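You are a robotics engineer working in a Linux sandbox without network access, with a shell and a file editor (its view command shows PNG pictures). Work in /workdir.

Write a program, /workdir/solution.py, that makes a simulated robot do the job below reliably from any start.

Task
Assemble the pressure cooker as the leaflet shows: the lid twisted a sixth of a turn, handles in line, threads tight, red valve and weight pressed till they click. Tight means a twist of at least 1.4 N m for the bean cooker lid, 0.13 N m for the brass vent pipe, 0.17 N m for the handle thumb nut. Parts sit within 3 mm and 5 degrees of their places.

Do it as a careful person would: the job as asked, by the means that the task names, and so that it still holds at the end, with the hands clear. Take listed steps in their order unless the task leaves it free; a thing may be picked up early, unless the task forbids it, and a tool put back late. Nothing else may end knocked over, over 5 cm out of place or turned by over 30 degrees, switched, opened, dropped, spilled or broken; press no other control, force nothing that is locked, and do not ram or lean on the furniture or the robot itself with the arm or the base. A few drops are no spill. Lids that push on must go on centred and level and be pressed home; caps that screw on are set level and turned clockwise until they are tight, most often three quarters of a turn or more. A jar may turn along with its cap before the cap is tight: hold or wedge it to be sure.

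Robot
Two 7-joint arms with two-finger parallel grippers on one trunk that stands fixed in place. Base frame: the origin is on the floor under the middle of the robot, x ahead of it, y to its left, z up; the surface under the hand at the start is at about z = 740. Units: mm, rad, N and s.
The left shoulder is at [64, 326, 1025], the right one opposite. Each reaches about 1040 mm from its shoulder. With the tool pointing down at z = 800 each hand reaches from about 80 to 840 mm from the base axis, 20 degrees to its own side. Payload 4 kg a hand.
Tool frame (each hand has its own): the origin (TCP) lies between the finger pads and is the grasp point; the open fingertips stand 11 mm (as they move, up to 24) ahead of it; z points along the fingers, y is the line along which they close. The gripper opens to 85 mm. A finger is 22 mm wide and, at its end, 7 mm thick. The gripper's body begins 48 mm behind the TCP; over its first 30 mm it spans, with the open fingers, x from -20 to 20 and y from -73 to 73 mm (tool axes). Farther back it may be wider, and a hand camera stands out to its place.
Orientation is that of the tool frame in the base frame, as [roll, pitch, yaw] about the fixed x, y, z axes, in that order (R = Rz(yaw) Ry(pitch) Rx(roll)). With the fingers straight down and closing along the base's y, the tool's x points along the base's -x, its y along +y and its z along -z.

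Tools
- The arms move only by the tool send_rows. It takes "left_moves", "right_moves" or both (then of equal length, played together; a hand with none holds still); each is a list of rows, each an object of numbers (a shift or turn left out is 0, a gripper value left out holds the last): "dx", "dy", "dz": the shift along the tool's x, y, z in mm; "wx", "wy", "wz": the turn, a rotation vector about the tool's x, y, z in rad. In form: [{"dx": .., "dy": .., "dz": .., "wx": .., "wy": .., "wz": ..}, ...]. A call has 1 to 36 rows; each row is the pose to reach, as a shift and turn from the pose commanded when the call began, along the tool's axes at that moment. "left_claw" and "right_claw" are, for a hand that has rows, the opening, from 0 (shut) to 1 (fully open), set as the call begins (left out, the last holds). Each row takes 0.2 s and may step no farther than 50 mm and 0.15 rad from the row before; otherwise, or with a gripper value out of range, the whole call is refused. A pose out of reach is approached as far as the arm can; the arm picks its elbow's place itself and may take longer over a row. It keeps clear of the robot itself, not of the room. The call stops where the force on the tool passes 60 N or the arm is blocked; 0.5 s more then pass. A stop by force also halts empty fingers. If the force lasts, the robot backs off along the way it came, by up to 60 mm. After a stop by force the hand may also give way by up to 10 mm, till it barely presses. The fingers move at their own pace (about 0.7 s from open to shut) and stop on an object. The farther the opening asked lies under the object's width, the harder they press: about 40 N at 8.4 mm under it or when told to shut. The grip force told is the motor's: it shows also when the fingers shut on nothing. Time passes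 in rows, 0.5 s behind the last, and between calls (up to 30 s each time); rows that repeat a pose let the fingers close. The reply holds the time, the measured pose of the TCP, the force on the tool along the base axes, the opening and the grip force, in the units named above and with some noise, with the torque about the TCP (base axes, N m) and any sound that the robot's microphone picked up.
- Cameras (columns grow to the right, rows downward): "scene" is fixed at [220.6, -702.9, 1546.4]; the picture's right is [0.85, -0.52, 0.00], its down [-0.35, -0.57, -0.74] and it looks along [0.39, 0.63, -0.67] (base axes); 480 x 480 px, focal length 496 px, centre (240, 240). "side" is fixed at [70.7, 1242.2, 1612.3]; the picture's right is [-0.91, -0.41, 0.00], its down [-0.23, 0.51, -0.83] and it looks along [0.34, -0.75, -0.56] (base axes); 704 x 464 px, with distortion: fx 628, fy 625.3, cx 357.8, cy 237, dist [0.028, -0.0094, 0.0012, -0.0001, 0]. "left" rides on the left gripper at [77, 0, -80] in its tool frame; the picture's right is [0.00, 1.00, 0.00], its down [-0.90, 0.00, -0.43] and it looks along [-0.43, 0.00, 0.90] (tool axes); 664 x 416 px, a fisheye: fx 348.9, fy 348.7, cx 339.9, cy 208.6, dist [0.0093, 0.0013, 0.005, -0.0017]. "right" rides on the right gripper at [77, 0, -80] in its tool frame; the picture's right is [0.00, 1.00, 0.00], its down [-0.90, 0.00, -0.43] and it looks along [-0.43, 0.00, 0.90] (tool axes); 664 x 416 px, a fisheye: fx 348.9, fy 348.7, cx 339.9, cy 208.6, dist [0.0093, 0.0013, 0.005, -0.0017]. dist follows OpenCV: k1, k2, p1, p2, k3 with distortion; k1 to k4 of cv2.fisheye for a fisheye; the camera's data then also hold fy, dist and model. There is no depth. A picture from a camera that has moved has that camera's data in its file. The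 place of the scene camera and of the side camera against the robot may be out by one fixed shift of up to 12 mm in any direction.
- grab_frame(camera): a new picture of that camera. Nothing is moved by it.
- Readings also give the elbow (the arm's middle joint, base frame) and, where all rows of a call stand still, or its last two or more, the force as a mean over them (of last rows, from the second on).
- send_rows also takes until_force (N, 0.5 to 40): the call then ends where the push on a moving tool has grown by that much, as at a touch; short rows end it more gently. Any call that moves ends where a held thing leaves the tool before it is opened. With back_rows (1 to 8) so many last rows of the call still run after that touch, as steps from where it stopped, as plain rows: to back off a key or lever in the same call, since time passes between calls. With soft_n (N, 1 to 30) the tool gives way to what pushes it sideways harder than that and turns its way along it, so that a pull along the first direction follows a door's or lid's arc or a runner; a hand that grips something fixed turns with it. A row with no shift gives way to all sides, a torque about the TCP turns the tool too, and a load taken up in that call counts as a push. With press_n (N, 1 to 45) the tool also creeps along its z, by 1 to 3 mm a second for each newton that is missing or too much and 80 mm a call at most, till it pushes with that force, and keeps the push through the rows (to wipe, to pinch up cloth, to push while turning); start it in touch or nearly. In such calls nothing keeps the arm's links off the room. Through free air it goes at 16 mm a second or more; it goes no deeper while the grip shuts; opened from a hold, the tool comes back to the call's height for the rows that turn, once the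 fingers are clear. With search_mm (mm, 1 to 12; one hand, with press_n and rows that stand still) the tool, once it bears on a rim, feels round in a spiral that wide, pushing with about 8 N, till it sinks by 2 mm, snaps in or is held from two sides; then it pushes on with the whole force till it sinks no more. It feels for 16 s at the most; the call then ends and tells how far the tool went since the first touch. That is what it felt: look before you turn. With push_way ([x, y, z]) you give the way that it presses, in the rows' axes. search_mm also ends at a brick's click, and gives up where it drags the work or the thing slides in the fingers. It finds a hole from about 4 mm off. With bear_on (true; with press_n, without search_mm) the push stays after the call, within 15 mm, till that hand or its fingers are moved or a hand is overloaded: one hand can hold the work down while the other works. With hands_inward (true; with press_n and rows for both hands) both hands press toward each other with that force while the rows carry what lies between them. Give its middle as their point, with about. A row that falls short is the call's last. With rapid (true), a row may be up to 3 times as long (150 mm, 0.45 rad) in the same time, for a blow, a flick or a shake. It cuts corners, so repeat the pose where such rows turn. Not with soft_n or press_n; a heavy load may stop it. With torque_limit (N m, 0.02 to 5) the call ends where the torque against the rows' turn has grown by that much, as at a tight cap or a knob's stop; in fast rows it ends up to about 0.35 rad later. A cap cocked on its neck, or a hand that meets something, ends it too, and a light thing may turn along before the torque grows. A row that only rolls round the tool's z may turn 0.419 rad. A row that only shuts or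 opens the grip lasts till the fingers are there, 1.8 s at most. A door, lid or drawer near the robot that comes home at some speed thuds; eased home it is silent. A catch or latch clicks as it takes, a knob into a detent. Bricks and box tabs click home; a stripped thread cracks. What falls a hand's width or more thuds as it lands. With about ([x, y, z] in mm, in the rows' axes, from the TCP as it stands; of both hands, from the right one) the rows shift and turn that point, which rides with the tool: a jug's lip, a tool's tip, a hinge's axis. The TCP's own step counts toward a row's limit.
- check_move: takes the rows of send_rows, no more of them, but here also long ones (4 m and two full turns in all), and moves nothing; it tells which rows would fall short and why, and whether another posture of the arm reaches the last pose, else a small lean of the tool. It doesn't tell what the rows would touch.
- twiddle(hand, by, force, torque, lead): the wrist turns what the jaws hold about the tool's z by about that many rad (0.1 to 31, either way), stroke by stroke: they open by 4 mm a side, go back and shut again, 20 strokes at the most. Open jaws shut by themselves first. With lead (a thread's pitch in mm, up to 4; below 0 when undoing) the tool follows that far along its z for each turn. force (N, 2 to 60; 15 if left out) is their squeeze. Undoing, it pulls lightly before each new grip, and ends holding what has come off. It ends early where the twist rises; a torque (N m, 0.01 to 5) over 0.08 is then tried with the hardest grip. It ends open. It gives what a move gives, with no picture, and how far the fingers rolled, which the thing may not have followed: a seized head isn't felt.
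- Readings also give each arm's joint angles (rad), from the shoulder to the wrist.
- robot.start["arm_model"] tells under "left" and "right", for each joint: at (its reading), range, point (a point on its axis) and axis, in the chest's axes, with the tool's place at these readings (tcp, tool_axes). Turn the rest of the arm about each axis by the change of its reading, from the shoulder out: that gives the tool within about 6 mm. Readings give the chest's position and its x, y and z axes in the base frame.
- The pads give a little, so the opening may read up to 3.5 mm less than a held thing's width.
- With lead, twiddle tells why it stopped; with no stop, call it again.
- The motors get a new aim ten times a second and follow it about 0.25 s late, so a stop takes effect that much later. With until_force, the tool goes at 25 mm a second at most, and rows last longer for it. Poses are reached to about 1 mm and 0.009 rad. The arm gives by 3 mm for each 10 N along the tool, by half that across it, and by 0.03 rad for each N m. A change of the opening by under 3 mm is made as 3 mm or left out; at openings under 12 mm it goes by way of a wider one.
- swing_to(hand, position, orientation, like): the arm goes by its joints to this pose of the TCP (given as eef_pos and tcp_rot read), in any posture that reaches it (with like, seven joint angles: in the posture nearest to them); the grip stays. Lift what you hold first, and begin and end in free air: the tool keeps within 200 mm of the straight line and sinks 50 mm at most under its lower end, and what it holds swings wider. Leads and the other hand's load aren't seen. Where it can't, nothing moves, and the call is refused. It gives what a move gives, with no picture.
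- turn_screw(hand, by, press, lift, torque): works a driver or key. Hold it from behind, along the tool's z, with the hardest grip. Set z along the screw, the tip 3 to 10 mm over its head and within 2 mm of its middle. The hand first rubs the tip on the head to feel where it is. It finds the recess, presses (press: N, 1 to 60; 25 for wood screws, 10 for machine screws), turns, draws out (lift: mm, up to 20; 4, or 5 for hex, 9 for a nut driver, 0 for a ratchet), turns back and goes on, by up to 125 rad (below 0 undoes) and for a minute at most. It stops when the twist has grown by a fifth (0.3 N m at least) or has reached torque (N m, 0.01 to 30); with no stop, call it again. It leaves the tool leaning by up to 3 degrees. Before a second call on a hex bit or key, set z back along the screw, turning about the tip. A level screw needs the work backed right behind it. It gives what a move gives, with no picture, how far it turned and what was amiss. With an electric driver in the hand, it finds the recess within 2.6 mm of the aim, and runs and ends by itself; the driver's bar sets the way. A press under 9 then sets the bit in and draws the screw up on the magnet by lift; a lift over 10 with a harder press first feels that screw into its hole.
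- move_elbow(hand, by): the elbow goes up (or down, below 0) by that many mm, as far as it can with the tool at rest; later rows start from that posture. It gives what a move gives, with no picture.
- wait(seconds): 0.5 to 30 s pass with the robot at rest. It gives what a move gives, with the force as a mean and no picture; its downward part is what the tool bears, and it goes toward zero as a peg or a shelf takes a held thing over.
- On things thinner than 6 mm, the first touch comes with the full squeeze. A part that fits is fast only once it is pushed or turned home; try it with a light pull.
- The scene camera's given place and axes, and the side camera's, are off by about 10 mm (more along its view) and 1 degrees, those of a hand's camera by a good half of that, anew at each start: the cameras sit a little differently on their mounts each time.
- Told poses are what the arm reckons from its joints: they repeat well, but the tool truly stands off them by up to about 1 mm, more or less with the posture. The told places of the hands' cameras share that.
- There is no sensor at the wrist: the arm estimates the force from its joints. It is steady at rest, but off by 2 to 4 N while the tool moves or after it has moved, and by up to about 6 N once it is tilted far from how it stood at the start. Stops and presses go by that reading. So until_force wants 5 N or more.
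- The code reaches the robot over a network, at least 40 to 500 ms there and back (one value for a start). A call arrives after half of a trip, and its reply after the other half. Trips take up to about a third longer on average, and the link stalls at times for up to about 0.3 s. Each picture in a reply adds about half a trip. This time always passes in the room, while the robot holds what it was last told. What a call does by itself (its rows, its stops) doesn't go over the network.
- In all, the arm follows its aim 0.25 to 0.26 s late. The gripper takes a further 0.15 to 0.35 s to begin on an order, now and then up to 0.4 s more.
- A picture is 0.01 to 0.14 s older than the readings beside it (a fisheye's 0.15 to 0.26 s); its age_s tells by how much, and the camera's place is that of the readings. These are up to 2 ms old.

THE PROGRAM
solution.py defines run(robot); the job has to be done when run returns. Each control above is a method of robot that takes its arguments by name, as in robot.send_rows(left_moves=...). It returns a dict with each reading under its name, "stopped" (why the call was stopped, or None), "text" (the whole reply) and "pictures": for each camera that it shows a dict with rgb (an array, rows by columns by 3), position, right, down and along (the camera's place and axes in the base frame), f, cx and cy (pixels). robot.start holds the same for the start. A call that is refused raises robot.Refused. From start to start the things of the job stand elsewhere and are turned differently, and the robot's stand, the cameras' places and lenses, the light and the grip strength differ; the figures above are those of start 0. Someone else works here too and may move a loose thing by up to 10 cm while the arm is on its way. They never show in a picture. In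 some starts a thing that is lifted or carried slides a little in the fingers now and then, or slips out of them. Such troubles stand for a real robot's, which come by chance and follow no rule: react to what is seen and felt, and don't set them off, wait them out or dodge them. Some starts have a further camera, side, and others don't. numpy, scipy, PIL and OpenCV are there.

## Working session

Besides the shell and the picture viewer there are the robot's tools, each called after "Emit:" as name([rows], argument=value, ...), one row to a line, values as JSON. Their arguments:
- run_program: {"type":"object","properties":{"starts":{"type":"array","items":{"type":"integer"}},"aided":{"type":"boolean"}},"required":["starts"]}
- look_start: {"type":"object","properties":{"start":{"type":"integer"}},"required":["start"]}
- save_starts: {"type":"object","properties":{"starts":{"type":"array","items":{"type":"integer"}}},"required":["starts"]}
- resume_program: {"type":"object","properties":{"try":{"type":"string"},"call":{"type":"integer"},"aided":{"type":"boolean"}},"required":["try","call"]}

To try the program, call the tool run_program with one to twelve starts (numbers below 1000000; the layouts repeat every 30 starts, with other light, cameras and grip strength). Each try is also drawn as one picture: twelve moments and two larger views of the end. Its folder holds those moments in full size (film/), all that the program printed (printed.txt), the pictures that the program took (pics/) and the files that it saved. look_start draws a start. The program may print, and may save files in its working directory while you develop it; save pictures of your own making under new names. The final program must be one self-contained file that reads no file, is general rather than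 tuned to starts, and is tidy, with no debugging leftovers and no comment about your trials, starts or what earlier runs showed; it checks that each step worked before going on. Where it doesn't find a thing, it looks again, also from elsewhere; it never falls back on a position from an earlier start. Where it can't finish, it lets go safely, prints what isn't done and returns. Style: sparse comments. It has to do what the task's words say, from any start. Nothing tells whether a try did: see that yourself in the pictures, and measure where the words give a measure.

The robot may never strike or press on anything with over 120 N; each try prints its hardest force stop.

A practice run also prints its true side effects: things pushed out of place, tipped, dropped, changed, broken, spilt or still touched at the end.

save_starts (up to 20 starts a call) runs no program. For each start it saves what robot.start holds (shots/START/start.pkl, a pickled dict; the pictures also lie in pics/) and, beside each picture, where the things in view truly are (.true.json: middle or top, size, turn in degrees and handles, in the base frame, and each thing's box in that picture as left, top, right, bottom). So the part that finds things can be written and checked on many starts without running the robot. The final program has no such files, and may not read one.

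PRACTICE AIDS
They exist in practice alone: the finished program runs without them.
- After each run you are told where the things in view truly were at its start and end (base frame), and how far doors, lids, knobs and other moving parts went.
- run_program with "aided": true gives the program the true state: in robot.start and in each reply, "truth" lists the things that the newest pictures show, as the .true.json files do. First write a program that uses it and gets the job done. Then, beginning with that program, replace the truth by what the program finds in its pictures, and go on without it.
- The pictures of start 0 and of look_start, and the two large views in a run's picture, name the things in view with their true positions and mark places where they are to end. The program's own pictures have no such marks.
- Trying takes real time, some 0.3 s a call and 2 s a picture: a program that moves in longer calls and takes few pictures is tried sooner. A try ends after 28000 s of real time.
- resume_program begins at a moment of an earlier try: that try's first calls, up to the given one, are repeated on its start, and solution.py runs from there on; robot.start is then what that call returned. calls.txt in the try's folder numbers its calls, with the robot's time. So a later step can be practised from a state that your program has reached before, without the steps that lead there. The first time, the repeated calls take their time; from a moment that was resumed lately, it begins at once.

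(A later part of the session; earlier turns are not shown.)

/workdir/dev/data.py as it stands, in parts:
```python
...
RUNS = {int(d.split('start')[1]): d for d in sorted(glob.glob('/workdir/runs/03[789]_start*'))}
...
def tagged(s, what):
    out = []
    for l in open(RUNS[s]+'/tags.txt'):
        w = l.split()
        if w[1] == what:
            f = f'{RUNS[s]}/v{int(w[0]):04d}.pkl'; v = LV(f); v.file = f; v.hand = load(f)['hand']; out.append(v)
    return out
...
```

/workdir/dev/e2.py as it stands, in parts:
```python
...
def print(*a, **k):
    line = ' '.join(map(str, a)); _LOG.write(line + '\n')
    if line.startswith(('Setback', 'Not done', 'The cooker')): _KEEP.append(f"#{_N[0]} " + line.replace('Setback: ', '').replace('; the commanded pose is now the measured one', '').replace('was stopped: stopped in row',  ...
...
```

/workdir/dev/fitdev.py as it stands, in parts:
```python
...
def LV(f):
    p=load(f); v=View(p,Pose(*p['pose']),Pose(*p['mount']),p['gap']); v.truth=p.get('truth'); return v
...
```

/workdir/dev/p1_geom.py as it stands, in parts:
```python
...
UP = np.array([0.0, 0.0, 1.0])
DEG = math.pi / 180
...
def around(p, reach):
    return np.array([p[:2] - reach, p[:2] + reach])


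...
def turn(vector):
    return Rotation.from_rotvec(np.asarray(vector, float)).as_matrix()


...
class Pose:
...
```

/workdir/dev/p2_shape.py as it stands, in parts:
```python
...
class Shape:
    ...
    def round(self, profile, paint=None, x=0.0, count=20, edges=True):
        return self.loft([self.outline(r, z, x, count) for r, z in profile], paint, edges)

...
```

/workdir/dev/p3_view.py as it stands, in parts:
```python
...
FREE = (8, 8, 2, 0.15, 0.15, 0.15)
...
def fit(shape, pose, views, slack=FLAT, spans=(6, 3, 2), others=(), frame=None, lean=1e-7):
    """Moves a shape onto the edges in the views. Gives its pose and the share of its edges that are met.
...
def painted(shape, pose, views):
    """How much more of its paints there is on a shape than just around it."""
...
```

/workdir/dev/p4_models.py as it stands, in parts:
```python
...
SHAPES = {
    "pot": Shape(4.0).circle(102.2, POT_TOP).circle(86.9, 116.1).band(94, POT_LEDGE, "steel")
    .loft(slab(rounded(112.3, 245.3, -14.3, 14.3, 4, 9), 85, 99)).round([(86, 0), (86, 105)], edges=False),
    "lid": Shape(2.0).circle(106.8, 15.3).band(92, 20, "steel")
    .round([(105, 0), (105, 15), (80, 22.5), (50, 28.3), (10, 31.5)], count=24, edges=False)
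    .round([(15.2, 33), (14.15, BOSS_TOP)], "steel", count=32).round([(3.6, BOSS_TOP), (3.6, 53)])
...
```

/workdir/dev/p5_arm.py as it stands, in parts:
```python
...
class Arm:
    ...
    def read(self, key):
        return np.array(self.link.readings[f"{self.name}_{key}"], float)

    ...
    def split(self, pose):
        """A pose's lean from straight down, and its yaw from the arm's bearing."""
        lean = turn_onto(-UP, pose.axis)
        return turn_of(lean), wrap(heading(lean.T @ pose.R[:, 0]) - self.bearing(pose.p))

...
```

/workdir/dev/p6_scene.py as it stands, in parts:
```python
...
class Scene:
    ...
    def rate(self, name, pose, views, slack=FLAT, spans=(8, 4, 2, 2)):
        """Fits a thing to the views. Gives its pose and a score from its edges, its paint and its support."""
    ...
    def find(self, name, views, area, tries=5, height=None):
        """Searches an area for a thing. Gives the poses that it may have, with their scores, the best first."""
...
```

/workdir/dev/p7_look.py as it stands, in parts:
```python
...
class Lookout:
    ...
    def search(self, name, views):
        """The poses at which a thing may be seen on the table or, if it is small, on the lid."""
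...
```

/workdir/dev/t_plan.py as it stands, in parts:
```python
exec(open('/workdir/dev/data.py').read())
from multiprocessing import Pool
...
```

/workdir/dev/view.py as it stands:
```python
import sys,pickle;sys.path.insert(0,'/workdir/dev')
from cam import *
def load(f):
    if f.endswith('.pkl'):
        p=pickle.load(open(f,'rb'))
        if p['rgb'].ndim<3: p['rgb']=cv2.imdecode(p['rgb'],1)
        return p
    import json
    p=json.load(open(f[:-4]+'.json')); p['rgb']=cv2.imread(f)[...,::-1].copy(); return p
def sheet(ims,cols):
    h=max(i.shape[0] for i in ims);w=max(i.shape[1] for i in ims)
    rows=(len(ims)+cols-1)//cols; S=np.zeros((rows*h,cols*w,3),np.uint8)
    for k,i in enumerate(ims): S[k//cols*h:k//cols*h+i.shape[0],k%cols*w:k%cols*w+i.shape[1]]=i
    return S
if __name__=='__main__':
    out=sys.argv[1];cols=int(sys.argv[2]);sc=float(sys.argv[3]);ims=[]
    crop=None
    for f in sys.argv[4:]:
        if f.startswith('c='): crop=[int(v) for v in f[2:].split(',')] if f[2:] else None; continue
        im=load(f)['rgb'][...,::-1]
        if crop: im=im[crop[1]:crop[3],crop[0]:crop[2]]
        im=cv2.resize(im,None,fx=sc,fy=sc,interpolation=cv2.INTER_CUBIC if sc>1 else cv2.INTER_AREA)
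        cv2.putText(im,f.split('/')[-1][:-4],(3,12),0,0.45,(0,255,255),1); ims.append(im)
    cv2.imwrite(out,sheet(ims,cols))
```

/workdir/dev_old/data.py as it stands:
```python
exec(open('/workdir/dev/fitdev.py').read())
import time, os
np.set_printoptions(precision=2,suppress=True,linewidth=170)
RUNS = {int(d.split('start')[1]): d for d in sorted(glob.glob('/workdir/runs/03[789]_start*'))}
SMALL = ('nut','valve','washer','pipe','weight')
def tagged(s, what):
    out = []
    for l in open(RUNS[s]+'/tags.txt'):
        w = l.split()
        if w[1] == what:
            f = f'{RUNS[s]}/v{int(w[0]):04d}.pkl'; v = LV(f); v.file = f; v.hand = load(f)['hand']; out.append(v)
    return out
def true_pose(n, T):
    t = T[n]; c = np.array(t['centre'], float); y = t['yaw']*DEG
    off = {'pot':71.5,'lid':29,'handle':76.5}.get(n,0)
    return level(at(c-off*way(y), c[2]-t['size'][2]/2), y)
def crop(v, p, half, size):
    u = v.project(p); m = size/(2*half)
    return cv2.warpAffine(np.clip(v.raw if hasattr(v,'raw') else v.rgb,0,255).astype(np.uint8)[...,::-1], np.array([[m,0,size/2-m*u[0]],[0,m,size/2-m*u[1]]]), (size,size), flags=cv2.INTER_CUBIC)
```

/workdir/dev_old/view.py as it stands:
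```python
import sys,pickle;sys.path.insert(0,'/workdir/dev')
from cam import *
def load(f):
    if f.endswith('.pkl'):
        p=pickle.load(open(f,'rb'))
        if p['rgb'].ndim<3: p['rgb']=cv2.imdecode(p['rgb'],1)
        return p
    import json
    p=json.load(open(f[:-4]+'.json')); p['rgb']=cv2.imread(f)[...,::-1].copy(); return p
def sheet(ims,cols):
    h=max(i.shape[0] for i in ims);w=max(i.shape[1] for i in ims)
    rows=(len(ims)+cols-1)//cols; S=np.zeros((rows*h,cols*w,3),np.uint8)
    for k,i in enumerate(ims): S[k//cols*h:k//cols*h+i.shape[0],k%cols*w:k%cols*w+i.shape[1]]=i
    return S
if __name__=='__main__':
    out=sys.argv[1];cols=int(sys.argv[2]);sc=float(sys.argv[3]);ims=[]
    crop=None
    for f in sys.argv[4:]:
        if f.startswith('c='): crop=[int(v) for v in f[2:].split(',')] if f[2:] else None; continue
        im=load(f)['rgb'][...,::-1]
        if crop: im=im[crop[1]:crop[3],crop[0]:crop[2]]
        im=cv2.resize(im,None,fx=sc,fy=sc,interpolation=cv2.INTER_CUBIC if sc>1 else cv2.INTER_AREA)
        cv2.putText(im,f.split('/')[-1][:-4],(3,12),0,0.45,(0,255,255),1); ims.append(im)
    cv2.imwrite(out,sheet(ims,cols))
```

View /tmp/a.png

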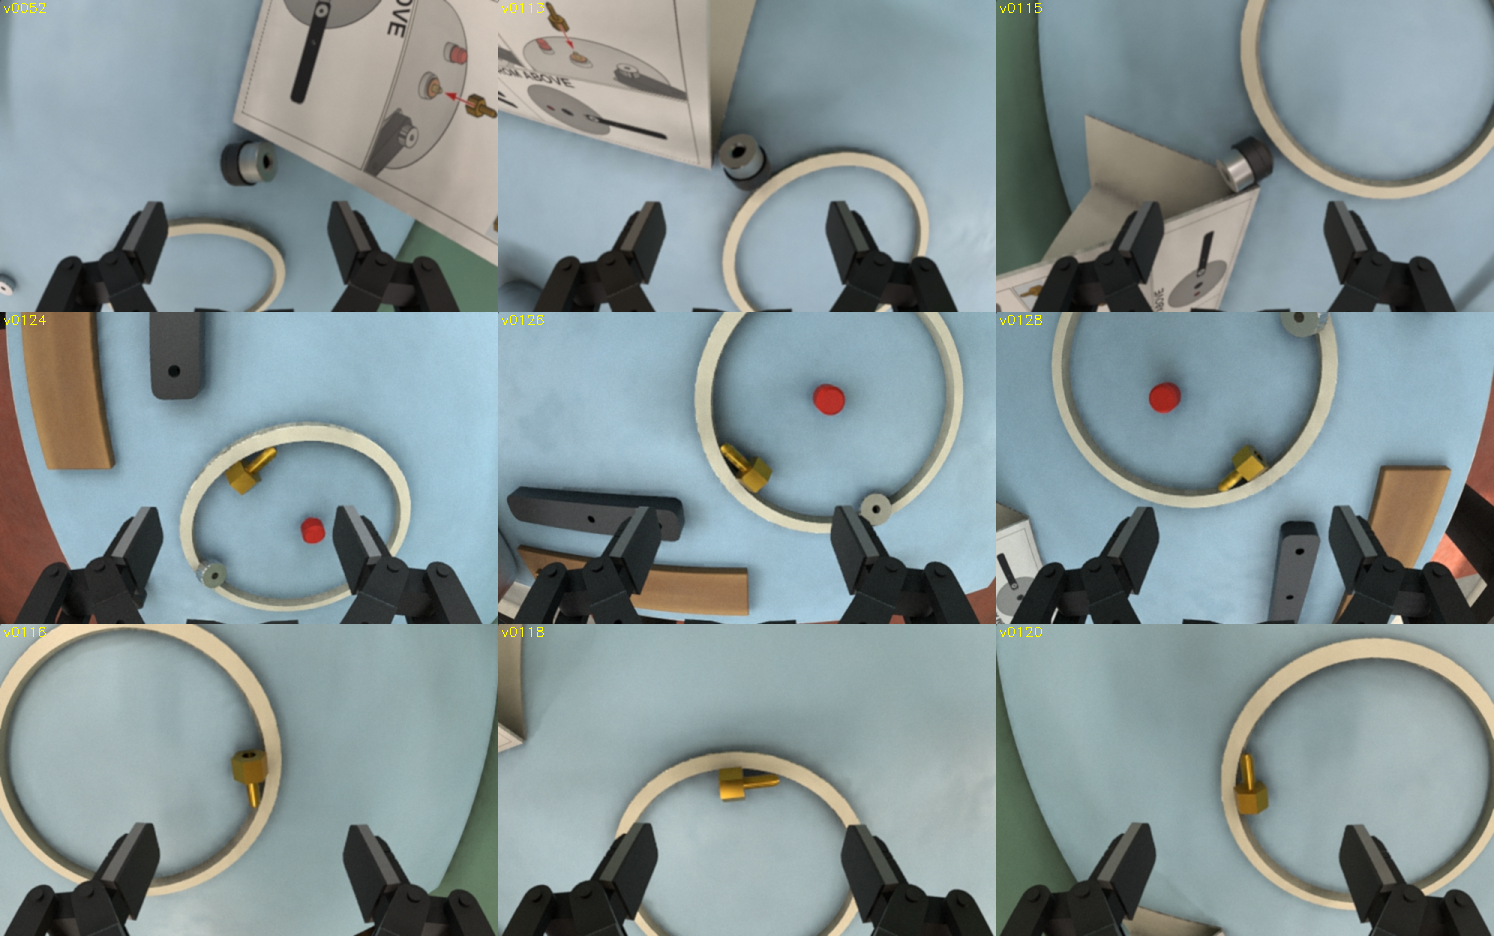

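```bash
cd /workdir; export OMP_NUM_THREADS=1; cat > /tmp/t1.py <<'E'
exec(open('/workdir/dev/data.py').read())
def V(run,s,ns): return [LV(f'/workdir/runs/{run}_start{s}/v{n:04d}.pkl') for n in ns]
S=Scene()
for ns in ((48,50,52),(111,113,115),(117,119,121)):
    try: vs=V('046',5,ns)
    except Exception as e: print(e); continue
    T=vs[-1].truth
    g=Pose([872.1,-223.9,770.1],turn(UP*(-146*DEG))@turn([0,134.7*DEG,0]))
    f=S.find('weight',vs,around(np.array([863,-230,759.]),18),2,759)
    for P,sc in f:
        print(ns,P.p,P.tilt/DEG,sc,fit(SHAPES['weight'],P,vs,FREE,(2,))[1],painted(SHAPES['weight'],P,vs),[round(S.rate('weight',P,[v],(1,1,.1,1e-4,1e-4,1e-3),(3,2))[1],2) for v in vs], P(SHAPES['weight'].cloud)[:,2].min())
E
python3 /tmp/t1.py; ls runs/046_start5/v01[0-3]*.pkl
```

```text
(48, 50, 52) [ 872.17 -223.87  770.05] 134.48421773383578 0.25412595 0.5181365742138757 0.2730263 [np.float32(0.27), np.float32(0.34), np.float32(0.2)] 739.0883474119437
(111, 113, 115) [ 872.5  -223.37  770.46] 134.38449522519363 0.20666279 0.4614770656864843 0.20476602 [np.float32(0.14), np.float32(0.25), np.float32(0.26)] 739.5031906143299
(117, 119, 121) [ 872.46 -223.47  770.41] 134.401489310427 0.21020946 0.4609223586188806 0.2176927 [np.float32(0.28), np.float32(0.24), np.float32(0.15)] 739.4880501336655
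runs/046_start5/v0111.pkl
runs/046_start5/v0113.pkl
runs/046_start5/v0115.pkl
runs/046_start5/v0117.pkl
runs/046_start5/v0119.pkl
runs/046_start5/v0121.pkl
runs/046_start5/v0123.pkl
runs/046_start5/v0125.pkl
runs/046_start5/v0127.pkl
runs/046_start5/v0131.pkl
runs/046_start5/v0133.pkl
runs/046_start5/v0135.pkl
runs/046_start5/v0139.pkl
```

```bash
cd /workdir; export OMP_NUM_THREADS=1; cat > /tmp/t2.py <<'E'
exec(open('/workdir/dev/data.py').read())
for s in sorted(RUNS):
    try: T=tagged(s,'survey')[-1].truth
    except Exception as e: continue
    L=T.get('leaflet')
    near=sorted((round(T[n]['centre'][0]),round(T[n]['centre'][1]),n) for n in T if n!='leaflet' and T[n]['centre'][0]>760)
    print(s, L and (L['centre'],L['size'],L.get('yaw'),L.get('tilt')), near)
E
python3 /tmp/t2.py | cut -c1-200
```

```text
62 None [(780, -418, 'ring'), (857, -436, 'pipe')]
63 None []
64 ([960.0, 40.0, 873.0], [420.0, 193.0, 265.0], -88.0, 0) []
65 ([976.0, -9.0, 873.0], [420.0, 193.0, 265.0], -98.0, 0) [(826, -386, 'ring'), (863, -230, 'weight')]
66 ([967.0, -175.0, 873.0], [420.0, 193.0, 265.0], -80.0, 0) [(794, -151, 'valve')]
67 ([950.0, -13.0, 873.0], [420.0, 193.0, 265.0], -109.0, 0) []
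68 ([1010.0, -121.0, 873.0], [420.0, 193.0, 265.0], -102.0, 0) []
69 None [(775, -251, 'ring'), (782, -355, 'nut')]
70 ([1003.0, 31.0, 873.0], [420.0, 193.0, 265.0], -103.0, 0) []
71 ([1017.0, -165.0, 873.0], [420.0, 193.0, 265.0], -89.0, 0) [(793, -377, 'weight')]
72 ([967.0, -109.0, 873.0], [420.0, 193.0, 265.0], -91.0, 0) [(764, -524, 'ring')]
73 ([1001.0, -119.0, 873.0], [420.0, 193.0, 265.0], -95.0, 0) [(844, -392, 'nut')]
74 None [(812, -334, 'ring')]
75 ([894.0, 8.0, 873.0], [420.0, 193.0, 265.0], -91.0, 0) []
76 ([921.0, 6.0, 873.0], [420.0, 193.0, 265.0], -80.0, 0) [(775, -358, 'ring'), (789, 418, 'lid')]
77 ([946.0, 48.0, 873.0], [420.0, 193.0, 265.0], -99.0, 0) [(821, -324, 'ring')]
78 ([1000.0, -118.0, 873.0], [420.0, 193.0, 265.0], -74.0, 0) [(779, -555, 'weight'), (814, -526, 'ring')]
79 None [(798, -255, 'nut')]
80 ([905.0, -144.0, 873.0], [420.0, 193.0, 265.0], -89.0, 0) []
81 ([921.0, 37.0, 873.0], [420.0, 193.0, 265.0], -80.0, 0) []
82 ([1001.0, 8.0, 873.0], [420.0, 193.0, 265.0], -90.0, 0) [(777, -186, 'pipe')]
83 ([946.0, 12.0, 873.0], [420.0, 193.0, 265.0], -94.0, 0) []
84 ([988.0, -133.0, 873.0], [420.0, 193.0, 265.0], -92.0, 0) [(838, -358, 'nut')]
85 ([939.0, 52.0, 873.0], [420.0, 193.0, 265.0], -95.0, 0) []
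86 ([932.0, -130.0, 873.0], [420.0, 193.0, 265.0], -70.0, 0) []
87 ([963.0, -99.0, 873.0], [420.0, 193.0, 265.0], -91.0, 0) [(766, -463, 'weight')]
88 ([957.0, 41.0, 873.0], [420.0, 193.0, 265.0], -80.0, 0) []
89 ([893.0, 35.0, 873.0], [420.0, 193.0, 265.0], -87.0, 0) []
90 ([975.0, 85.0, 873.0], [420.0, 193.0, 265.0], -98.0, 0) []
91 ([981.0, 2.0, 873.0], [420.0, 193.0, 265.0], -106.0, 0) [(777, 425, 'lid')]
```

```bash
cd /workdir; W=170 dev/L 046 0 527 575
```

```text
  #527 look right
   examine washer: [436.9 -97.  758.1] yaw 102.1 tilt 0.0 err [-0.1 -0.   0.4] [#527 t1294.4]
  #528 1300.4 send r {'claw': 0.45} p[437.0,-97.5,821.8] F[0.1,0.8,0.4] M[0.03,0.05,0.01] g38.4/0.1 
  #529 look right
  #530 1302.2 send r  p[437.0,-96.8,801.5] F[-0.7,1.2,0.9] M[-0.21,0.05,-0.06] g38.4/0.0 
  #531 1304.7 send r {'until_force': 9} p[437.1,-97.2,777.6] F[0.3,0.4,0.4] M[-0.02,0.09,0.09] g38.4/0.0 
  #532 1306.2 send r {'claw': 0.0} p[437.2,-97.2,777.7] F[0.3,0.3,0.6] M[-0.01,0.09,0.09] g21.2/39.9 
  #533 1307.3 send r  p[437.2,-97.2,777.7] F[0.3,0.4,0.8] M[-0.01,0.09,0.09] g21.2/40.1 
   grip washer right [436.9 -97.  777.3] yaw 27.1 tilt 180.0 w22.4 o38.4 final True gap 21.2 held [-0.1  0.  19.7] yaw -75.2 tilt 179.7 [#533 t1307.3]
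  #534 1309.4 send r  p[437.4,-97.3,822.3] F[-0.1,0.1,-1.9] M[-0.03,0.11,-0.07] g21.2/39.8 
  #535 1313.9 send r  p[544.0,81.8,959.0] F[0.0,1.3,0.2] M[-0.13,-0.01,0.08] g21.2/40.3 
  #536 look right
  #537 1318.3 send r  p[544.1,81.4,960.1] F[0.5,-0.5,0.5] M[0.07,0.03,0.1] g21.2/39.8 
  #538 look right
  #539 1322.8 send r  p[544.0,81.8,959.7] F[0.6,0.8,0.6] M[-0.26,-0.01,-0.03] g21.2/40.0 
  #540 look right
   examine lid: [544.   81.9 856. ] yaw -81.3 tilt 0.0 err [-0.4  0.3  1. ] -0.3 [#540 t1322.8]
  #541 1330.2 send r  p[544.1,82.5,942.7] F[0.0,0.6,1.1] M[0.05,0.12,-0.06] g20.8/39.7 
  #542 look right
Setback: the washer is not held as it was taken.
== recover  [#542 t1330.2]
  #543 1331.6 send l  p[429.6,460.1,1079.7] F[0.2,-3.7,2.6] M[0.48,0.11,-0.11] g85.3/0.1 
  #544 1332.7 send r  p[544.1,82.5,943.0] F[0.2,0.6,1.1] M[0.05,0.14,-0.06] g20.8/39.7 
  #545 1335.4 send r {'until_force': 25} p[543.5,82.3,983.2] F[-0.7,2.1,0.2] M[-0.16,-0.05,0.0] g20.8/40.3 
== put right [#545 t1335.4]
  #546 1340.5 send r  p[554.6,-360.3,902.8] F[-0.5,0.5,-1.1] M[-0.06,-0.11,-0.03] g20.8/39.6 
  #547 1342.4 send r  p[554.6,-359.9,795.2] F[1.1,2.0,1.4] M[-0.4,0.06,0.08] g20.8/40.4 
  #548 1344.1 send r  p[555.5,-360.4,773.6] F[-0.8,0.2,0.0] M[-0.02,-0.12,0.02] g20.8/39.8 
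  #549 1346.3 send r {'until_force': 5} p[554.8,-360.5,764.1] F[-0.1,0.9,0.1] M[-0.11,-0.01,-0.03] g20.8/39.7 row 8: FORCE; 
  #550 1347.7 send r {'claw': 0.43} p[554.8,-360.3,764.1] F[-0.1,1.0,-0.4] M[-0.1,-0.02,-0.02] g36.8/0.1 
  #551 1348.8 send r  p[554.8,-360.3,764.1] F[-0.1,1.0,-0.4] M[-0.11,-0.02,-0.02] g36.8/0.0 
  #552 1350.8 send r  p[554.8,-360.2,814.1] F[-0.8,0.5,-0.1] M[-0.1,-0.17,0.01] g36.8/0.1 
  #553 1353.8 send r  p[429.2,-460.0,1079.4] F[-0.2,1.6,1.0] M[-0.16,0.03,-0.09] g36.8/0.1 
  #554 1356.8 swin r  p[429.9,-459.9,1080.1] F[-1.1,1.0,0.7] M[-0.03,0.02,0.0] g36.8/0.2 
== mount washer [#554 t1356.8]
   miss washer 442.1 -157.5
== insert washer [#554 t1356.8]
  #555 1361.9 send r {'claw': 1.0} p[554.9,-359.9,811.4] F[-1.2,1.7,-0.2] M[-0.25,-0.24,0.16] g84.8/0.1 
  #556 look right
  #557 1366.3 send r {'claw': 1.0} p[555.1,-360.1,811.8] F[0.0,-0.1,-0.7] M[0.15,-0.06,-0.02] g84.8/0.2 
  #558 look right
  #559 1370.7 send r {'claw': 1.0} p[555.1,-360.0,811.6] F[-0.3,1.0,0.7] M[-0.08,0.03,-0.13] g84.8/0.0 
  #560 look right
   examine washer: [ 555.3 -359.9  739.9] yaw 77.1 tilt 0.0 err [0.3 0.1 0.3] [#560 t1370.7]
  #561 1376.4 send r {'claw': 0.45} p[555.4,-359.5,809.8] F[0.4,-0.4,0.5] M[0.13,0.05,-0.05] g39.3/0.0 
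  #562 look right
  #563 1378.2 send r  p[555.1,-359.9,790.0] F[0.3,0.2,1.0] M[-0.02,0.09,-0.1] g38.9/0.1 
  #564 1380.7 send r {'until_force': 9} p[555.3,-360.3,764.4] F[0.8,0.3,1.5] M[0.01,0.13,0.05] g38.9/0.0 
  #565 1382.1 send r {'claw': 0.0} p[555.0,-360.3,764.1] F[-0.2,2.1,0.2] M[-0.15,-0.07,-0.01] g0.0/31.2 row 1: the held thing left the tool; the commanded pose is now the
  #566 1383.2 send r  p[555.1,-360.3,764.2] F[0.0,2.2,0.5] M[-0.16,-0.05,-0.01] g0.0/31.2 
Setback: the jaws missed the washer.
== recover  [#566 t1383.2]
  #567 1384.3 send l  p[429.6,460.1,1079.7] F[-0.4,0.5,2.9] M[-0.13,-0.08,0.02] g85.3/0.0 
  #568 1385.4 send r  p[555.1,-360.3,764.2] F[0.0,2.1,0.5] M[-0.15,-0.05,0.0] g0.0/31.4 
  #569 1386.7 send r {'claw': 0.35} p[555.1,-360.3,764.2] F[-0.1,1.2,-0.2] M[-0.06,-0.08,-0.02] g30.0/0.1 
  #570 1387.8 send r  p[555.1,-360.3,764.2] F[0.0,1.1,-0.2] M[-0.04,-0.08,-0.03] g30.0/0.0 
  #571 1390.2 send r  p[555.3,-360.2,824.2] F[-0.4,-0.3,-0.8] M[0.12,-0.06,-0.05] g30.0/0.1 
  #572 1393.2 send r  p[429.7,-459.3,1080.3] F[-0.6,1.1,0.5] M[-0.04,-0.06,0.06] g30.0/0.1 
  #573 1394.6 swin r  p[430.6,-460.1,1080.4] F[-1.2,2.4,0.4] M[-0.27,-0.11,0.08] g30.0/0.1 
== mount washer [#573 t1394.6]
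   miss washer 442.0 -157.6
== insert washer [#573 t1394.6]
  #574 1399.9 send r {'claw': 1.0} p[555.1,-359.8,811.0] F[0.6,1.9,0.2] M[-0.17,0.09,-0.03] g85.3/0.0 
  #575 look right
```

```bash
cd /workdir; W=170 dev/L 046 0 576 700 | grep -A2 -B3 "claw': 0.0" | grep -v "^--" | cut -c1-150; S=1 dev/L 046 0 576 700 | grep examine
```

```text
  #587 look right
  #588 1427.3 send r  p[558.5,-392.9,790.0] F[-1.1,2.3,0.7] M[-0.25,-0.28,0.07] g38.0/0.1 
  #589 1429.8 send r {'until_force': 9} p[559.0,-392.7,765.3] F[-0.3,0.0,-0.1] M[-0.01,-0.02,0.15] g38.0/0.1 
  #590 1431.5 send r {'claw': 0.0} p[559.5,-393.4,766.7] F[-0.8,-0.3,2.8] M[0.01,-0.11,-0.08] g0.0/29.6 
  #591 1432.6 send r  p[559.5,-393.4,766.7] F[-0.8,-0.3,2.8] M[0.0,-0.12,-0.07] g0.0/30.6 
Setback: the jaws missed the washer.
  #607 look right
  #608 1471.0 send r  p[560.2,-397.1,791.3] F[1.1,0.5,-0.6] M[-0.07,0.3,-0.08] g38.9/0.1 
  #609 1473.5 send r {'until_force': 9} p[560.8,-397.2,765.9] F[-1.0,1.8,1.0] M[-0.09,-0.02,0.22] g38.9/0.1 
  #610 1475.3 send r {'claw': 0.0} p[560.8,-397.1,766.3] F[-0.5,1.4,1.5] M[-0.05,-0.02,0.17] g21.2/39.8 
  #611 1476.4 send r  p[560.8,-397.1,766.2] F[-0.4,1.3,1.6] M[-0.04,-0.02,0.17] g21.2/39.2 
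   grip washer right [ 560.4 -397.2  766.2] yaw 79.4 tilt 150.0 w22.4 o38.4 final False gap 21.2 held [ 0.9 -0.  17.6] yaw -5.9 tilt 60.1 [#611 t1476.
  #626 look right
  #627 1511.7 send r  p[554.0,-391.7,789.5] F[-1.8,0.2,-0.2] M[0.03,-0.23,0.01] g38.4/0.0 
  #628 1514.2 send r {'until_force': 9} p[554.2,-391.4,765.1] F[-0.5,0.3,1.2] M[-0.06,-0.1,-0.11] g38.4/0.1 
  #629 1515.7 send r {'claw': 0.0} p[555.1,-391.4,766.9] F[-0.6,0.1,4.7] M[0.04,-0.12,-0.09] g0.0/30.1 
  #630 1516.8 send r  p[555.1,-391.4,766.9] F[-0.6,0.1,4.6] M[0.03,-0.12,-0.09] g0.0/29.5 
Setback: the jaws missed the washer.
  #645 look right
  #646 1549.5 send r  p[551.9,-399.9,789.6] F[0.1,0.1,-0.2] M[0.15,-0.01,-0.03] g38.0/0.0 
  #647 1552.0 send r {'until_force': 9} p[551.7,-400.6,764.6] F[-0.2,-0.5,0.7] M[0.12,-0.15,0.06] g38.0/0.0 
  #648 1553.5 send r {'claw': 0.0} p[552.6,-400.4,766.8] F[-0.2,0.6,4.5] M[-0.03,0.03,0.05] g0.0/29.7 
  #649 1554.5 send r  p[552.6,-400.4,766.8] F[-0.2,0.7,4.6] M[-0.04,0.02,0.05] g0.0/29.3 
Setback: the jaws missed the washer.
   examine washer: NONE leads ['[ 558.8 -392.9  740.2] yaw 22.8 tilt 0.0'] guess [ 555.3 -359.9  739.9] yaw 77.1 tilt 0.0 true c[559.0, -393.0, 741.0] s[23.0, 23.0, 3.0] 
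   examine washer: [ 558.8 -392.7  739.8] yaw 20.0 tilt 0.0 err [-0.2  0.3  0.2] [#585 t1419.8]
   examine washer: [ 558.4 -407.5  750.5] yaw 170.4 tilt 90.1 err [-0.3 -0.2 -0.5] [#604 t1459.3]
   examine washer: [ 553.8 -391.3  739.8] yaw 36.0 tilt 0.0 err [-0.2 -0.3  0.1] [#624 t1504.5]
   examine washer: [ 551.9 -400.1  739.7] yaw -55.4 tilt 0.0 err [-0.1 -0.1  0.1] [#643 t1542.3]
```

```bash
cd /workdir; export OMP_NUM_THREADS=1; python3 dev/view.py /tmp/a.png 3 2 c=230,150,450,380 runs/046_start0/v0529.pkl runs/046_start0/v0536.pkl runs/046_start0/v0540.pkl runs/046_start0/v0542.pkl runs/046_start0/v0562.pkl runs/046_start0/v0577.pkl
```

```text
(no output)
```

View /tmp/a.png

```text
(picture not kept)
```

```bash
cd /workdir; export OMP_NUM_THREADS=1; S=1 dev/L 046 9 498 520 | cut -c1-190; S=1 dev/L 046 12 1 900 | grep -B4 "not held" | cut -c1-190; S=1 dev/L 046 6 395 700 | cut -c1-190
```

```text
   miss valve 0.0 0.0
   examine lid: [547.   79.9 856.1] yaw -64.2 tilt 0.0 err [ 0.7 -1.1  1.1] -0.2 [#504 t1303.2]
   miss valve 0.2 -0.3
== mount washer [#504 t1303.2]
   miss washer 191.3 -139.1
== insert washer [#504 t1303.2]
   examine washer: [ 561.1 -111.4  757.6] yaw -102.4 tilt 0.0 err [ 0.1 -1.4 -0.1] [#512 t1324.5]
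Setback: no grip on the washer was found.
== recover  [#512 t1324.5]
== mount washer [#519 t1339.7]
   miss washer 191.8 -140.0
== insert washer [#519 t1339.7]
   load [ 0.2  0.  27.8] yaw 149.9 tilt 180.0 err [0.9 0.  0.9] [#694 t1823.6]
   load [ 0.2  0.  27.9] yaw 149.9 tilt 179.9 err [ 0.7 -0.   1.4] [#696 t1826.2]
   feel -> 2.4 [#701 t1836.8]
== press right [#701 t1836.8]
Setback: the weight is not held as it was taken.
   examine nut: [ 479.9 -660.5  739.7] yaw 101.3 tilt 0.0 err [-1.1  0.5 -0.4] [#395 t874.2]
   grip nut right [ 479.9 -660.5  766.3] yaw -33.7 tilt 180.0 w24.4 o40.4 final True gap 24.8 held [-0.4  0.  27. ] yaw -135.0 tilt 179.9 [#401 t887.1]
   examine lid: [562.2  34.3 855.1] yaw -85.2 tilt 0.0 err [-0.3 -0.6  0.1] -0.2 [#409 t906.1]
   load [-0.4  0.  26.6] yaw -135.0 tilt 179.9 err [-0.7 -0.6 -0.6] [#411 t912.4]
   feel -> 6.5 [#415 t919.6]
   miss nut 0.0 3.0
   examine lid: [562.   34.4 855.6] yaw -85.2 tilt 0.0 err [-0.5 -0.5  0.6] -0.2 [#425 t984.9]
   miss nut 0.3 4.3
== tighten nut [#425 t984.9]
   miss nut 0.3 4.3
   wrench False -13 -7 -7 -1 -6 | 12 9 0 -3 4 5 15 22 32 29 28 13 19 18 17 10 22 6 -3 -7 -3 20 22 21 17 27 8
   wrench False -9 -3 -14 1 -18 | 19 15 15 22 15 7 1 4 -6 17 17 10 25 23 27 19 11 1 18 -10 -4 -6 -9 7 31 34 25
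   wrench False -2 -2 -14 -18 -1 | 26 21 18 10 14 13 7 6 -8 -2 1 32 28 25 17 13 11 12 3 6 -9 -13 -4 14 30 31 21
   wrench False -9 3 2 -9 5 | 28 29 13 16 24 12 4 4 1 1 0 13 19 34 18 26 23 5 23 -3 15 -2 4 -8 -1 25 25
Setback: the nut did not get tight.
== recover  [#597 t1399.0]
== mount nut [#609 t1422.3]
   miss nut 0.0 -0.0
   miss nut 0.0 -0.0
   examine lid: [563.4  35.2 856.3] yaw -85.4 tilt 0.0 err [-0.1  0.3  1.3] -0.4 [#616 t1438.5]
   miss nut 0.5 -0.2
== tighten nut [#616 t1438.5]
   miss nut 0.5 -0.2
   wrench False -1 -6 -8 -14 -1 | 36 17 15 5 0 14 7 12 15 -1 -11 5 -1 17 7 8 5 16 7 4 10 -4 -1 -17 4 18 35
   miss nut 0.0 -0.0
   examine lid: [563.6  35.5 856.4] yaw -85.8 tilt 0.0 err [-0.4  0.5  1.4] 0.2 [#682 t1561.0]
   miss nut 0.5 -0.2
== mount valve [#682 t1561.0]
   miss valve 337.4 -148.6
== insert valve [#682 t1561.0]
   examine valve: [ 793.3 -151.7  739.4] yaw 50.9 tilt 0.0 err [-0.7 -0.7 -0.5] [#691 t1587.1]
   grip valve right [ 787.4 -154.   766.8] yaw 20.9 tilt 175.0 w17.5 o33.5 final False gap 18.1 held [ 3.7 -0.  27.5] yaw -29.9 tilt 175.0 [#697 t1602.3]
== put right [#698 t1604.4]
```

```bash
cd /workdir; W=190 dev/L 046 12 694 716;  S=1 dev/L 046 12 716 900 | cut -c1-150
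```

```text
  #694 look right
   load [ 0.2  0.  27.8] yaw 149.9 tilt 180.0 err [0.9 0.  0.9] [#694 t1823.6]
  #695 1826.2 send r  p[563.6,8.9,978.3] F[-0.9,-1.3,0.8] M[0.21,-0.35,-0.05] g31.7/42.0 
  #696 look right
   load [ 0.2  0.  27.9] yaw 149.9 tilt 179.9 err [ 0.7 -0.   1.4] [#696 t1826.2]
  #697 1828.1 send r  p[564.0,10.1,976.4] F[-0.6,-0.4,0.1] M[0.12,-0.33,-0.11] g31.7/41.5 
  #698 1829.5 send r  p[563.4,9.5,971.3] F[-0.1,-0.1,0.6] M[-0.02,-0.19,-0.18] g31.7/41.5 
  #699 1830.9 send r  p[563.4,9.9,967.0] F[0.4,-1.1,1.3] M[0.14,-0.15,0.03] g31.7/41.6 
  #700 1835.7 send r {'until_force': 6} p[564.3,10.0,944.7] F[-1.2,-0.1,4.9] M[0.04,-0.31,-0.01] g31.7/42.1 
  #701 1836.8 send r {'until_force': 6} p[564.2,9.9,944.7] F[-0.8,0.5,7.4] M[0.04,-0.31,-0.01] g31.7/41.9 
   feel -> 2.4 [#701 t1836.8]
== press right [#701 t1836.8]
  #702 1838.8 send r {'press_n': 12} p[564.4,9.9,944.7] F[-1.3,-0.1,11.5] M[0.03,-0.27,-0.02] g31.7/41.5 
  #703 1840.8 send r {'press_n': 20} p[564.6,10.3,944.5] F[-0.9,-0.7,19.3] M[0.05,-0.2,-0.04] g31.7/41.8 
  #704 1842.8 send r {'press_n': 30} p[563.6,9.4,925.9] F[-1.4,-0.4,17.4] M[0.15,-0.26,0.02] g32.4/38.6 
  #705 1844.8 send r {'press_n': 38} p[563.0,9.2,919.7] F[-3.2,-3.3,37.3] M[-0.08,-0.15,-0.05] g30.5/39.6 
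  #706 1846.8 send r {'press_n': 45} p[563.0,9.2,919.6] F[-3.7,-3.5,45.1] M[-0.11,-0.03,-0.03] g30.7/39.1 
  #707 1848.8 send r {'press_n': 2} p[562.5,9.3,919.9] F[2.5,1.1,2.2] M[0.16,-0.19,-0.06] g30.7/39.0 
  #708 look right
Setback: the weight is not held as it was taken.
== recover  [#708 t1848.8]
  #709 1850.5 send l  p[430.1,460.2,1079.6] F[-0.4,-1.9,-0.1] M[0.41,-0.04,-0.2] g85.2/0.0 
  #710 1851.7 send r  p[562.5,9.3,919.9] F[1.6,0.8,2.8] M[0.18,-0.2,-0.04] g30.7/39.2 
  #711 1854.5 send r {'until_force': 25} p[561.6,8.6,958.9] F[-0.6,0.2,-1.5] M[-0.2,-0.34,0.0] g30.5/39.6 
== put right [#711 t1854.5]
  #712 1859.5 send r  p[643.2,-316.3,888.2] F[-0.1,-2.1,-0.3] M[0.3,-0.11,-0.07] g30.5/39.9 
  #713 1861.4 send r  p[644.2,-315.2,802.4] F[0.0,-1.0,0.0] M[0.22,-0.38,-0.2] g30.5/39.8 
  #714 1863.2 send r  p[645.2,-315.4,782.1] F[-0.5,-0.5,-1.2] M[0.04,-0.2,0.1] g30.5/39.6 
  #715 1865.8 send r {'until_force': 5} p[644.6,-314.8,764.3] F[-0.8,-0.4,0.6] M[0.08,-0.28,-0.01] g30.5/39.5 
  #716 1867.2 send r {'claw': 0.54} p[645.6,-314.6,765.1] F[-1.3,-0.8,0.7] M[0.2,-0.28,-0.18] g45.6/0.0 
== mount weight [#720 t1875.3]
   miss weight 334.7 -174.5
== insert weight [#720 t1875.3]
   examine weight: [ 645.7 -319.6  740. ] yaw 40.6 tilt 0.0 err [-0.3 -0.6 -0. ] [#726 t1890.2]
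   grip weight right [ 645.7 -319.6  772.6] yaw -4.4 tilt 180.0 w31.6 o47.6 final True gap 31.7 held [-0.2  0.  32.7] yaw -45.0 tilt 179.9 [#732 t1904
   examine lid: [561.3   9.9 856. ] yaw -86.4 tilt 0.0 err [ 0.3 -0.   1. ] -0.4 [#739 t1920.4]
   load [-0.2 -0.  32.7] yaw -45.0 tilt 179.9 err [-0.8 -0.2 -0.2] [#741 t1929.2]
   feel -> 1.0 [#746 t1939.8]
== press right [#746 t1939.8]
   miss weight 0.0 0.0
   examine lid: [561.3   9.8 856. ] yaw -86.3 tilt 0.0 err [ 0.3 -0.2  1. ] -0.3 [#759 t1966.8]
   miss weight 0.3 -0.1
== recover  [#759 t1966.8]
The cooker is assembled.
```

```bash
cd /workdir; S=1 dev/L 046 6 700 900 | cut -c1-190 | tail -22; for s in 1 10; do S=1 dev/L 046 $s 1 1000 | grep -A12 "mount weight" | cut -c1-150; done
```

```text
   grip pipe right [ 518.6 -551.9  763.3] yaw 59.4 tilt 130.0 w19 o35 final False gap 21.9 held [ 3.6  0.  27.9] yaw -178.4 tilt 140.4 [#790 t1819.8]
== put right [#791 t1822.0]
Setback: the right arm was stopped: row 5: the held thing left the tool; the commanded pose is now the measured one.
== recover  [#793 t1828.4]
== mount pipe [#800 t1840.2]
   miss pipe 593.0 -159.9
== insert pipe [#800 t1840.2]
   examine pipe: NONE leads ['[ 511.7 -537.4  749.1] yaw 123.7 tilt 89.9'] guess [ 494.7 -554.7  740. ] yaw 148.7 tilt 0.0 true c[526.0, -526.0, 750.0] s[19.0, 22.0, 36.0
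   examine pipe: [ 511.3 -537.2  748.8] yaw -48.0 tilt 90.0 err [-3.6 -3.1 -1.2] [#812 t1865.5]
   grip pipe right [ 528.6 -522.9  765.7] yaw 39.5 tilt 150.0 w19 o35 final False gap 21.9 held [-11.1  -0.   26.6] yaw 0.2 tilt 120.1 [#818 t1877.5]
== put right [#819 t1879.6]
   examine pipe: [ 508.8 -541.3  739.5] yaw 60.2 tilt 0.0 err [-1.2 -0.3 -0.5] [#831 t1907.0]
   grip pipe right [ 508.8 -541.3  766.4] yaw -29.8 tilt 180.0 w19 o35 final True gap 18.9 held [ 0.1  0.  27.1] yaw -90.1 tilt 179.8 [#837 t1920.0]
   examine lid: [563.   34.7 855.4] yaw -85.9 tilt 0.0 err [-0.9 -0.2  0.4] 0.1 [#845 t1939.4]
   load [ 0.1  0.  29.8] yaw -90.1 tilt 179.8 err [-0.8 -0.4 -1. ] [#847 t1947.7]
   feel -> 4.8 [#851 t1954.6]
   miss pipe 0.0 3.0
   examine lid: [560.8  34.7 855.6] yaw -84.7 tilt 0.0 err [-0.6 -1.2  0.6] 0.3 [#861 t2017.6]
   miss pipe 0.1 2.3
== tighten pipe [#861 t2017.6]
   miss pipe 0.1 2.3
   wrench False -9 -12 -11 0 -7 | -5 5 8 3 -5 -14 -8 -5 -13 6 1 24 20 22 20 37 24 18 21 22 19 19 29 17 8 7 9
== mount weight [#644 t1598.5]
   miss weight 546.2 -173.2
== insert weight [#644 t1598.5]
   examine weight: [ 627.4 -491.2  740.6] yaw -49.0 tilt 0.0 err [ 0.4 -0.2  0.5] [#652 t1621.6]
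   grip weight right [ 627.4 -491.2  773.1] yaw -19.0 tilt 180.0 w31.6 o47.6 final True gap 31.6 held [ 0.2  0.  33.1] yaw 30.1 tilt 180.0 [#658 t1634
Setback: the right arm was stopped: row 8: the held thing left the tool; the commanded pose is now the measured one.
== recover  [#660 t1638.9]
== mount weight [#667 t1649.2]
   miss weight 451.4 -175.1
== insert weight [#667 t1649.2]
   examine weight: NONE leads ['[ 765.7 -457.   752.2] yaw -162.2 tilt 83.2'] guess [ 618.4 -397.3  740. ] yaw -55.1 tilt 0.0 true c[749.0, -458.0, 75
   examine weight: [ 764.8 -457.   753.3] yaw -158.5 tilt 83.6 err [ 0.1 -0.2  0.5] [#679 t1674.8]
   grip weight right [ 738.2 -458.6  768.7] yaw -176.6 tilt 155.0 w31.6 o47.6 final False gap 31.6 held [-17.1   0.   25.9] yaw -3.6 tilt 121.3 [#687 
Setback: the right arm was stopped: row 7: the held thing left the tool; the commanded pose is now the measured one.
== recover  [#688 t1696.8]
== mount weight [#696 t1713.2]
   miss weight 543.4 -175.1
== insert weight [#696 t1713.2]
   examine weight: NONE leads ['[ 751.8 -444.5  752.5] yaw 155.9 tilt 80.2'] guess [ 764.6 -457.4  740. ] yaw -157.6 tilt 0.0 true c[737.0, -445.0, 75
   examine weight: [ 752.7 -444.8  753.1] yaw 176.1 tilt 83.6 err [-0.1 -0.3  0.4] [#708 t1738.5]
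   grip weight right [ 726.  -445.4  768.6] yaw -178.8 tilt 155.0 w31.6 o47.6 final False gap 31.6 held [-17.3  -0.   25.4] yaw 1.2 tilt 121.5 [#716 t
== put right [#717 t1761.1]
   examine weight: [ 554.9 -449.8  740.7] yaw 2.2 tilt 0.0 err [-0.1  0.2  0.7] [#731 t1794.1]
   grip weight right [ 554.9 -449.8  773.3] yaw -12.8 tilt 180.0 w31.6 o47.6 final True gap 31.6 held [-0.1  0.  33. ] yaw -15.0 tilt 179.7 [#737 t180
   examine lid: [575.1  52.7 856.6] yaw -81.2 tilt 0.0 err [-0.3  0.1  1.6] -0.2 [#745 t1824.5]
   load [-0.1 -0.  33.2] yaw -15.0 tilt 179.7 err [ 0.1 -0.2  0.5] [#747 t1833.0]
   feel -> 1.0 [#752 t1842.6]
== press right [#752 t1842.6]
== mount weight [#609 t1558.3]
   miss weight inf -159.6
== insert weight [#609 t1558.3]
   examine weight: [ 696.9 -378.9  753.2] yaw 46.5 tilt 83.9 err [-1.1  0.1  0.4] [#617 t1581.8]
   grip weight right [ 689.5 -353.3  768.6] yaw 106.1 tilt 155.0 w31.6 o47.6 final False gap 31.6 held [-17.9   0.   25.5] yaw 19.0 tilt 121.2 [#624 t
== put right [#625 t1601.9]
   examine weight: [ 615.  -359.9  740.6] yaw -1.7 tilt 0.0 err [-0.   0.1  0.5] [#638 t1630.0]
   grip weight right [ 615.  -359.9  773.1] yaw -1.7 tilt 180.0 w31.6 o47.6 final True gap 31.6 held [ 0.2  0.  32.5] yaw -0.2 tilt 179.9 [#644 t1643.
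   examine lid: [522.  104.2 856.5] yaw -68.8 tilt 0.0 err [0.3 0.1 1.5] 0.2 [#652 t1661.3]
   load [ 0.2 -0.  32.7] yaw -0.2 tilt 179.9 err [ 0.2 -0.2  0.4] [#654 t1669.9]
   feel -> 1.2 [#659 t1679.5]
== press right [#659 t1679.5]
   miss weight 0.0 0.0
```

```bash
cd /workdir; for f in runs/046_start*/log.txt; do grep -h -E "^   (grip|load) " $f | python3 -c "
import sys,re
import numpy as np
h=None
for l in sys.stdin:
    v=lambda s:np.array([float(x) for x in s.split()])
    if l.split()[0]=='grip': n=l.split()[1]; h=v(re.search(r'held \[([^]]*)\]',l)[1]); t=re.search(r'tilt (\S+)',l)[1]
    else:
        p=v(re.search(r'load \[([^]]*)\]',l)[1]); e=v(re.search(r'err \[([^]]*)\]',l)[1])
        if np.abs(p-h).max()>1.5 or np.abs(e).max()>1.6: print('$f'[9:-8],n,t,np.round(p-h,1),'err',e,re.search(r'#\d+',l)[0])
"; done
```

```text
start0 ring 180.0 [1.2 0.2 4.9] err [0.1 1.2 5.2] #97
start0 ring 180.0 [1.3 0.3 5.8] err [-0.3  1.2  3.6] #99
start0 lid 180.0 [-0.1 -0.1 -0.5] err [-0.3 -0.7  2.4] #138
start0 valve 180.0 [0.  0.  1.8] err [-0.2 -0.3 -0.1] #504
start1 ring 180.0 [-0.3 -0.1  2.2] err [0.1 0.4 3.5] #117
start1 valve 180.0 [0.  0.  2.1] err [-0.6 -0.2  0.2] #424
start10 ring 180.0 [ 0.6 -0.4  3.5] err [ 0.7 -0.7 -1.9] #124
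start10 ring 180.0 [ 1.5 -0.6  2.3] err [-0.1  0.6 -0.4] #126
start11 ring 180.0 [ 1.6 -0.4  8.2] err [ 1.  -0.2  2.1] #114
start11 ring 180.0 [ 1.6 -0.7  7.8] err [1.  0.2 3.7] #116
start12 ring 180.0 [ 1.6 -0.7  3. ] err [-0.6  0.4 -1.7] #124
start12 ring 180.0 [ 1.6 -0.8  2.9] err [-0.4 -0.3 -0.6] #126
start12 lid 180.0 [0.8 0.2 4.4] err [-1.2 -0.2  1.3] #164
start12 lid 180.0 [0.8 0.2 4.4] err [-0.9 -0.1  1.3] #166
start12 washer 180.0 [ 0.  -0.  -3.4] err [-0.5 -0.4  0.2] #428
start12 washer 180.0 [ 0.  -0.  -3.4] err [-0.1 -0.2 -0.4] #430
start12 weight 180.0 [ 0.   0.  -4.6] err [0.9 0.  0.9] #694
start12 weight 180.0 [ 0.   0.  -4.5] err [ 0.7 -0.   1.4] #696
start13 ring 180.0 [ 0.1 -0.4  2.8] err [-0.3 -0.1  1.1] #143
start13 handle 180.0 [ 0.4  0.1 -1.2] err [-0.6  0.9  4.3] #301
start13 washer 180.0 [ 0.1 -0.  -3.5] err [-0.4 -0.4 -1. ] #719
start13 washer 180.0 [ 0.1 -0.  -3.6] err [ 0.6 -0.6 -0.6] #721
start5 pipe 180.0 [ 0.1 -0.   2.6] err [ 0.2  0.2 -0.1] #757
start6 ring 180.0 [1.  0.7 3.3] err [-0.  -1.3 -0.2] #188
start6 ring 180.0 [1.  0.8 3.2] err [ 0.1 -0.5  0. ] #190
start6 pipe 180.0 [0.  0.  2.7] err [-0.8 -0.4 -1. ] #847
start8 lid 180.0 [ 0.4  0.1 -0.4] err [-0.3  0.1  1.9] #223
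start8 handle 180.0 [-0.1 -0.  -1. ] err [0.1 0.7 3.9] #303
start8 nut 180.0 [ 0.  -0.  -2.7] err [0.4 1.  0.3] #341
```

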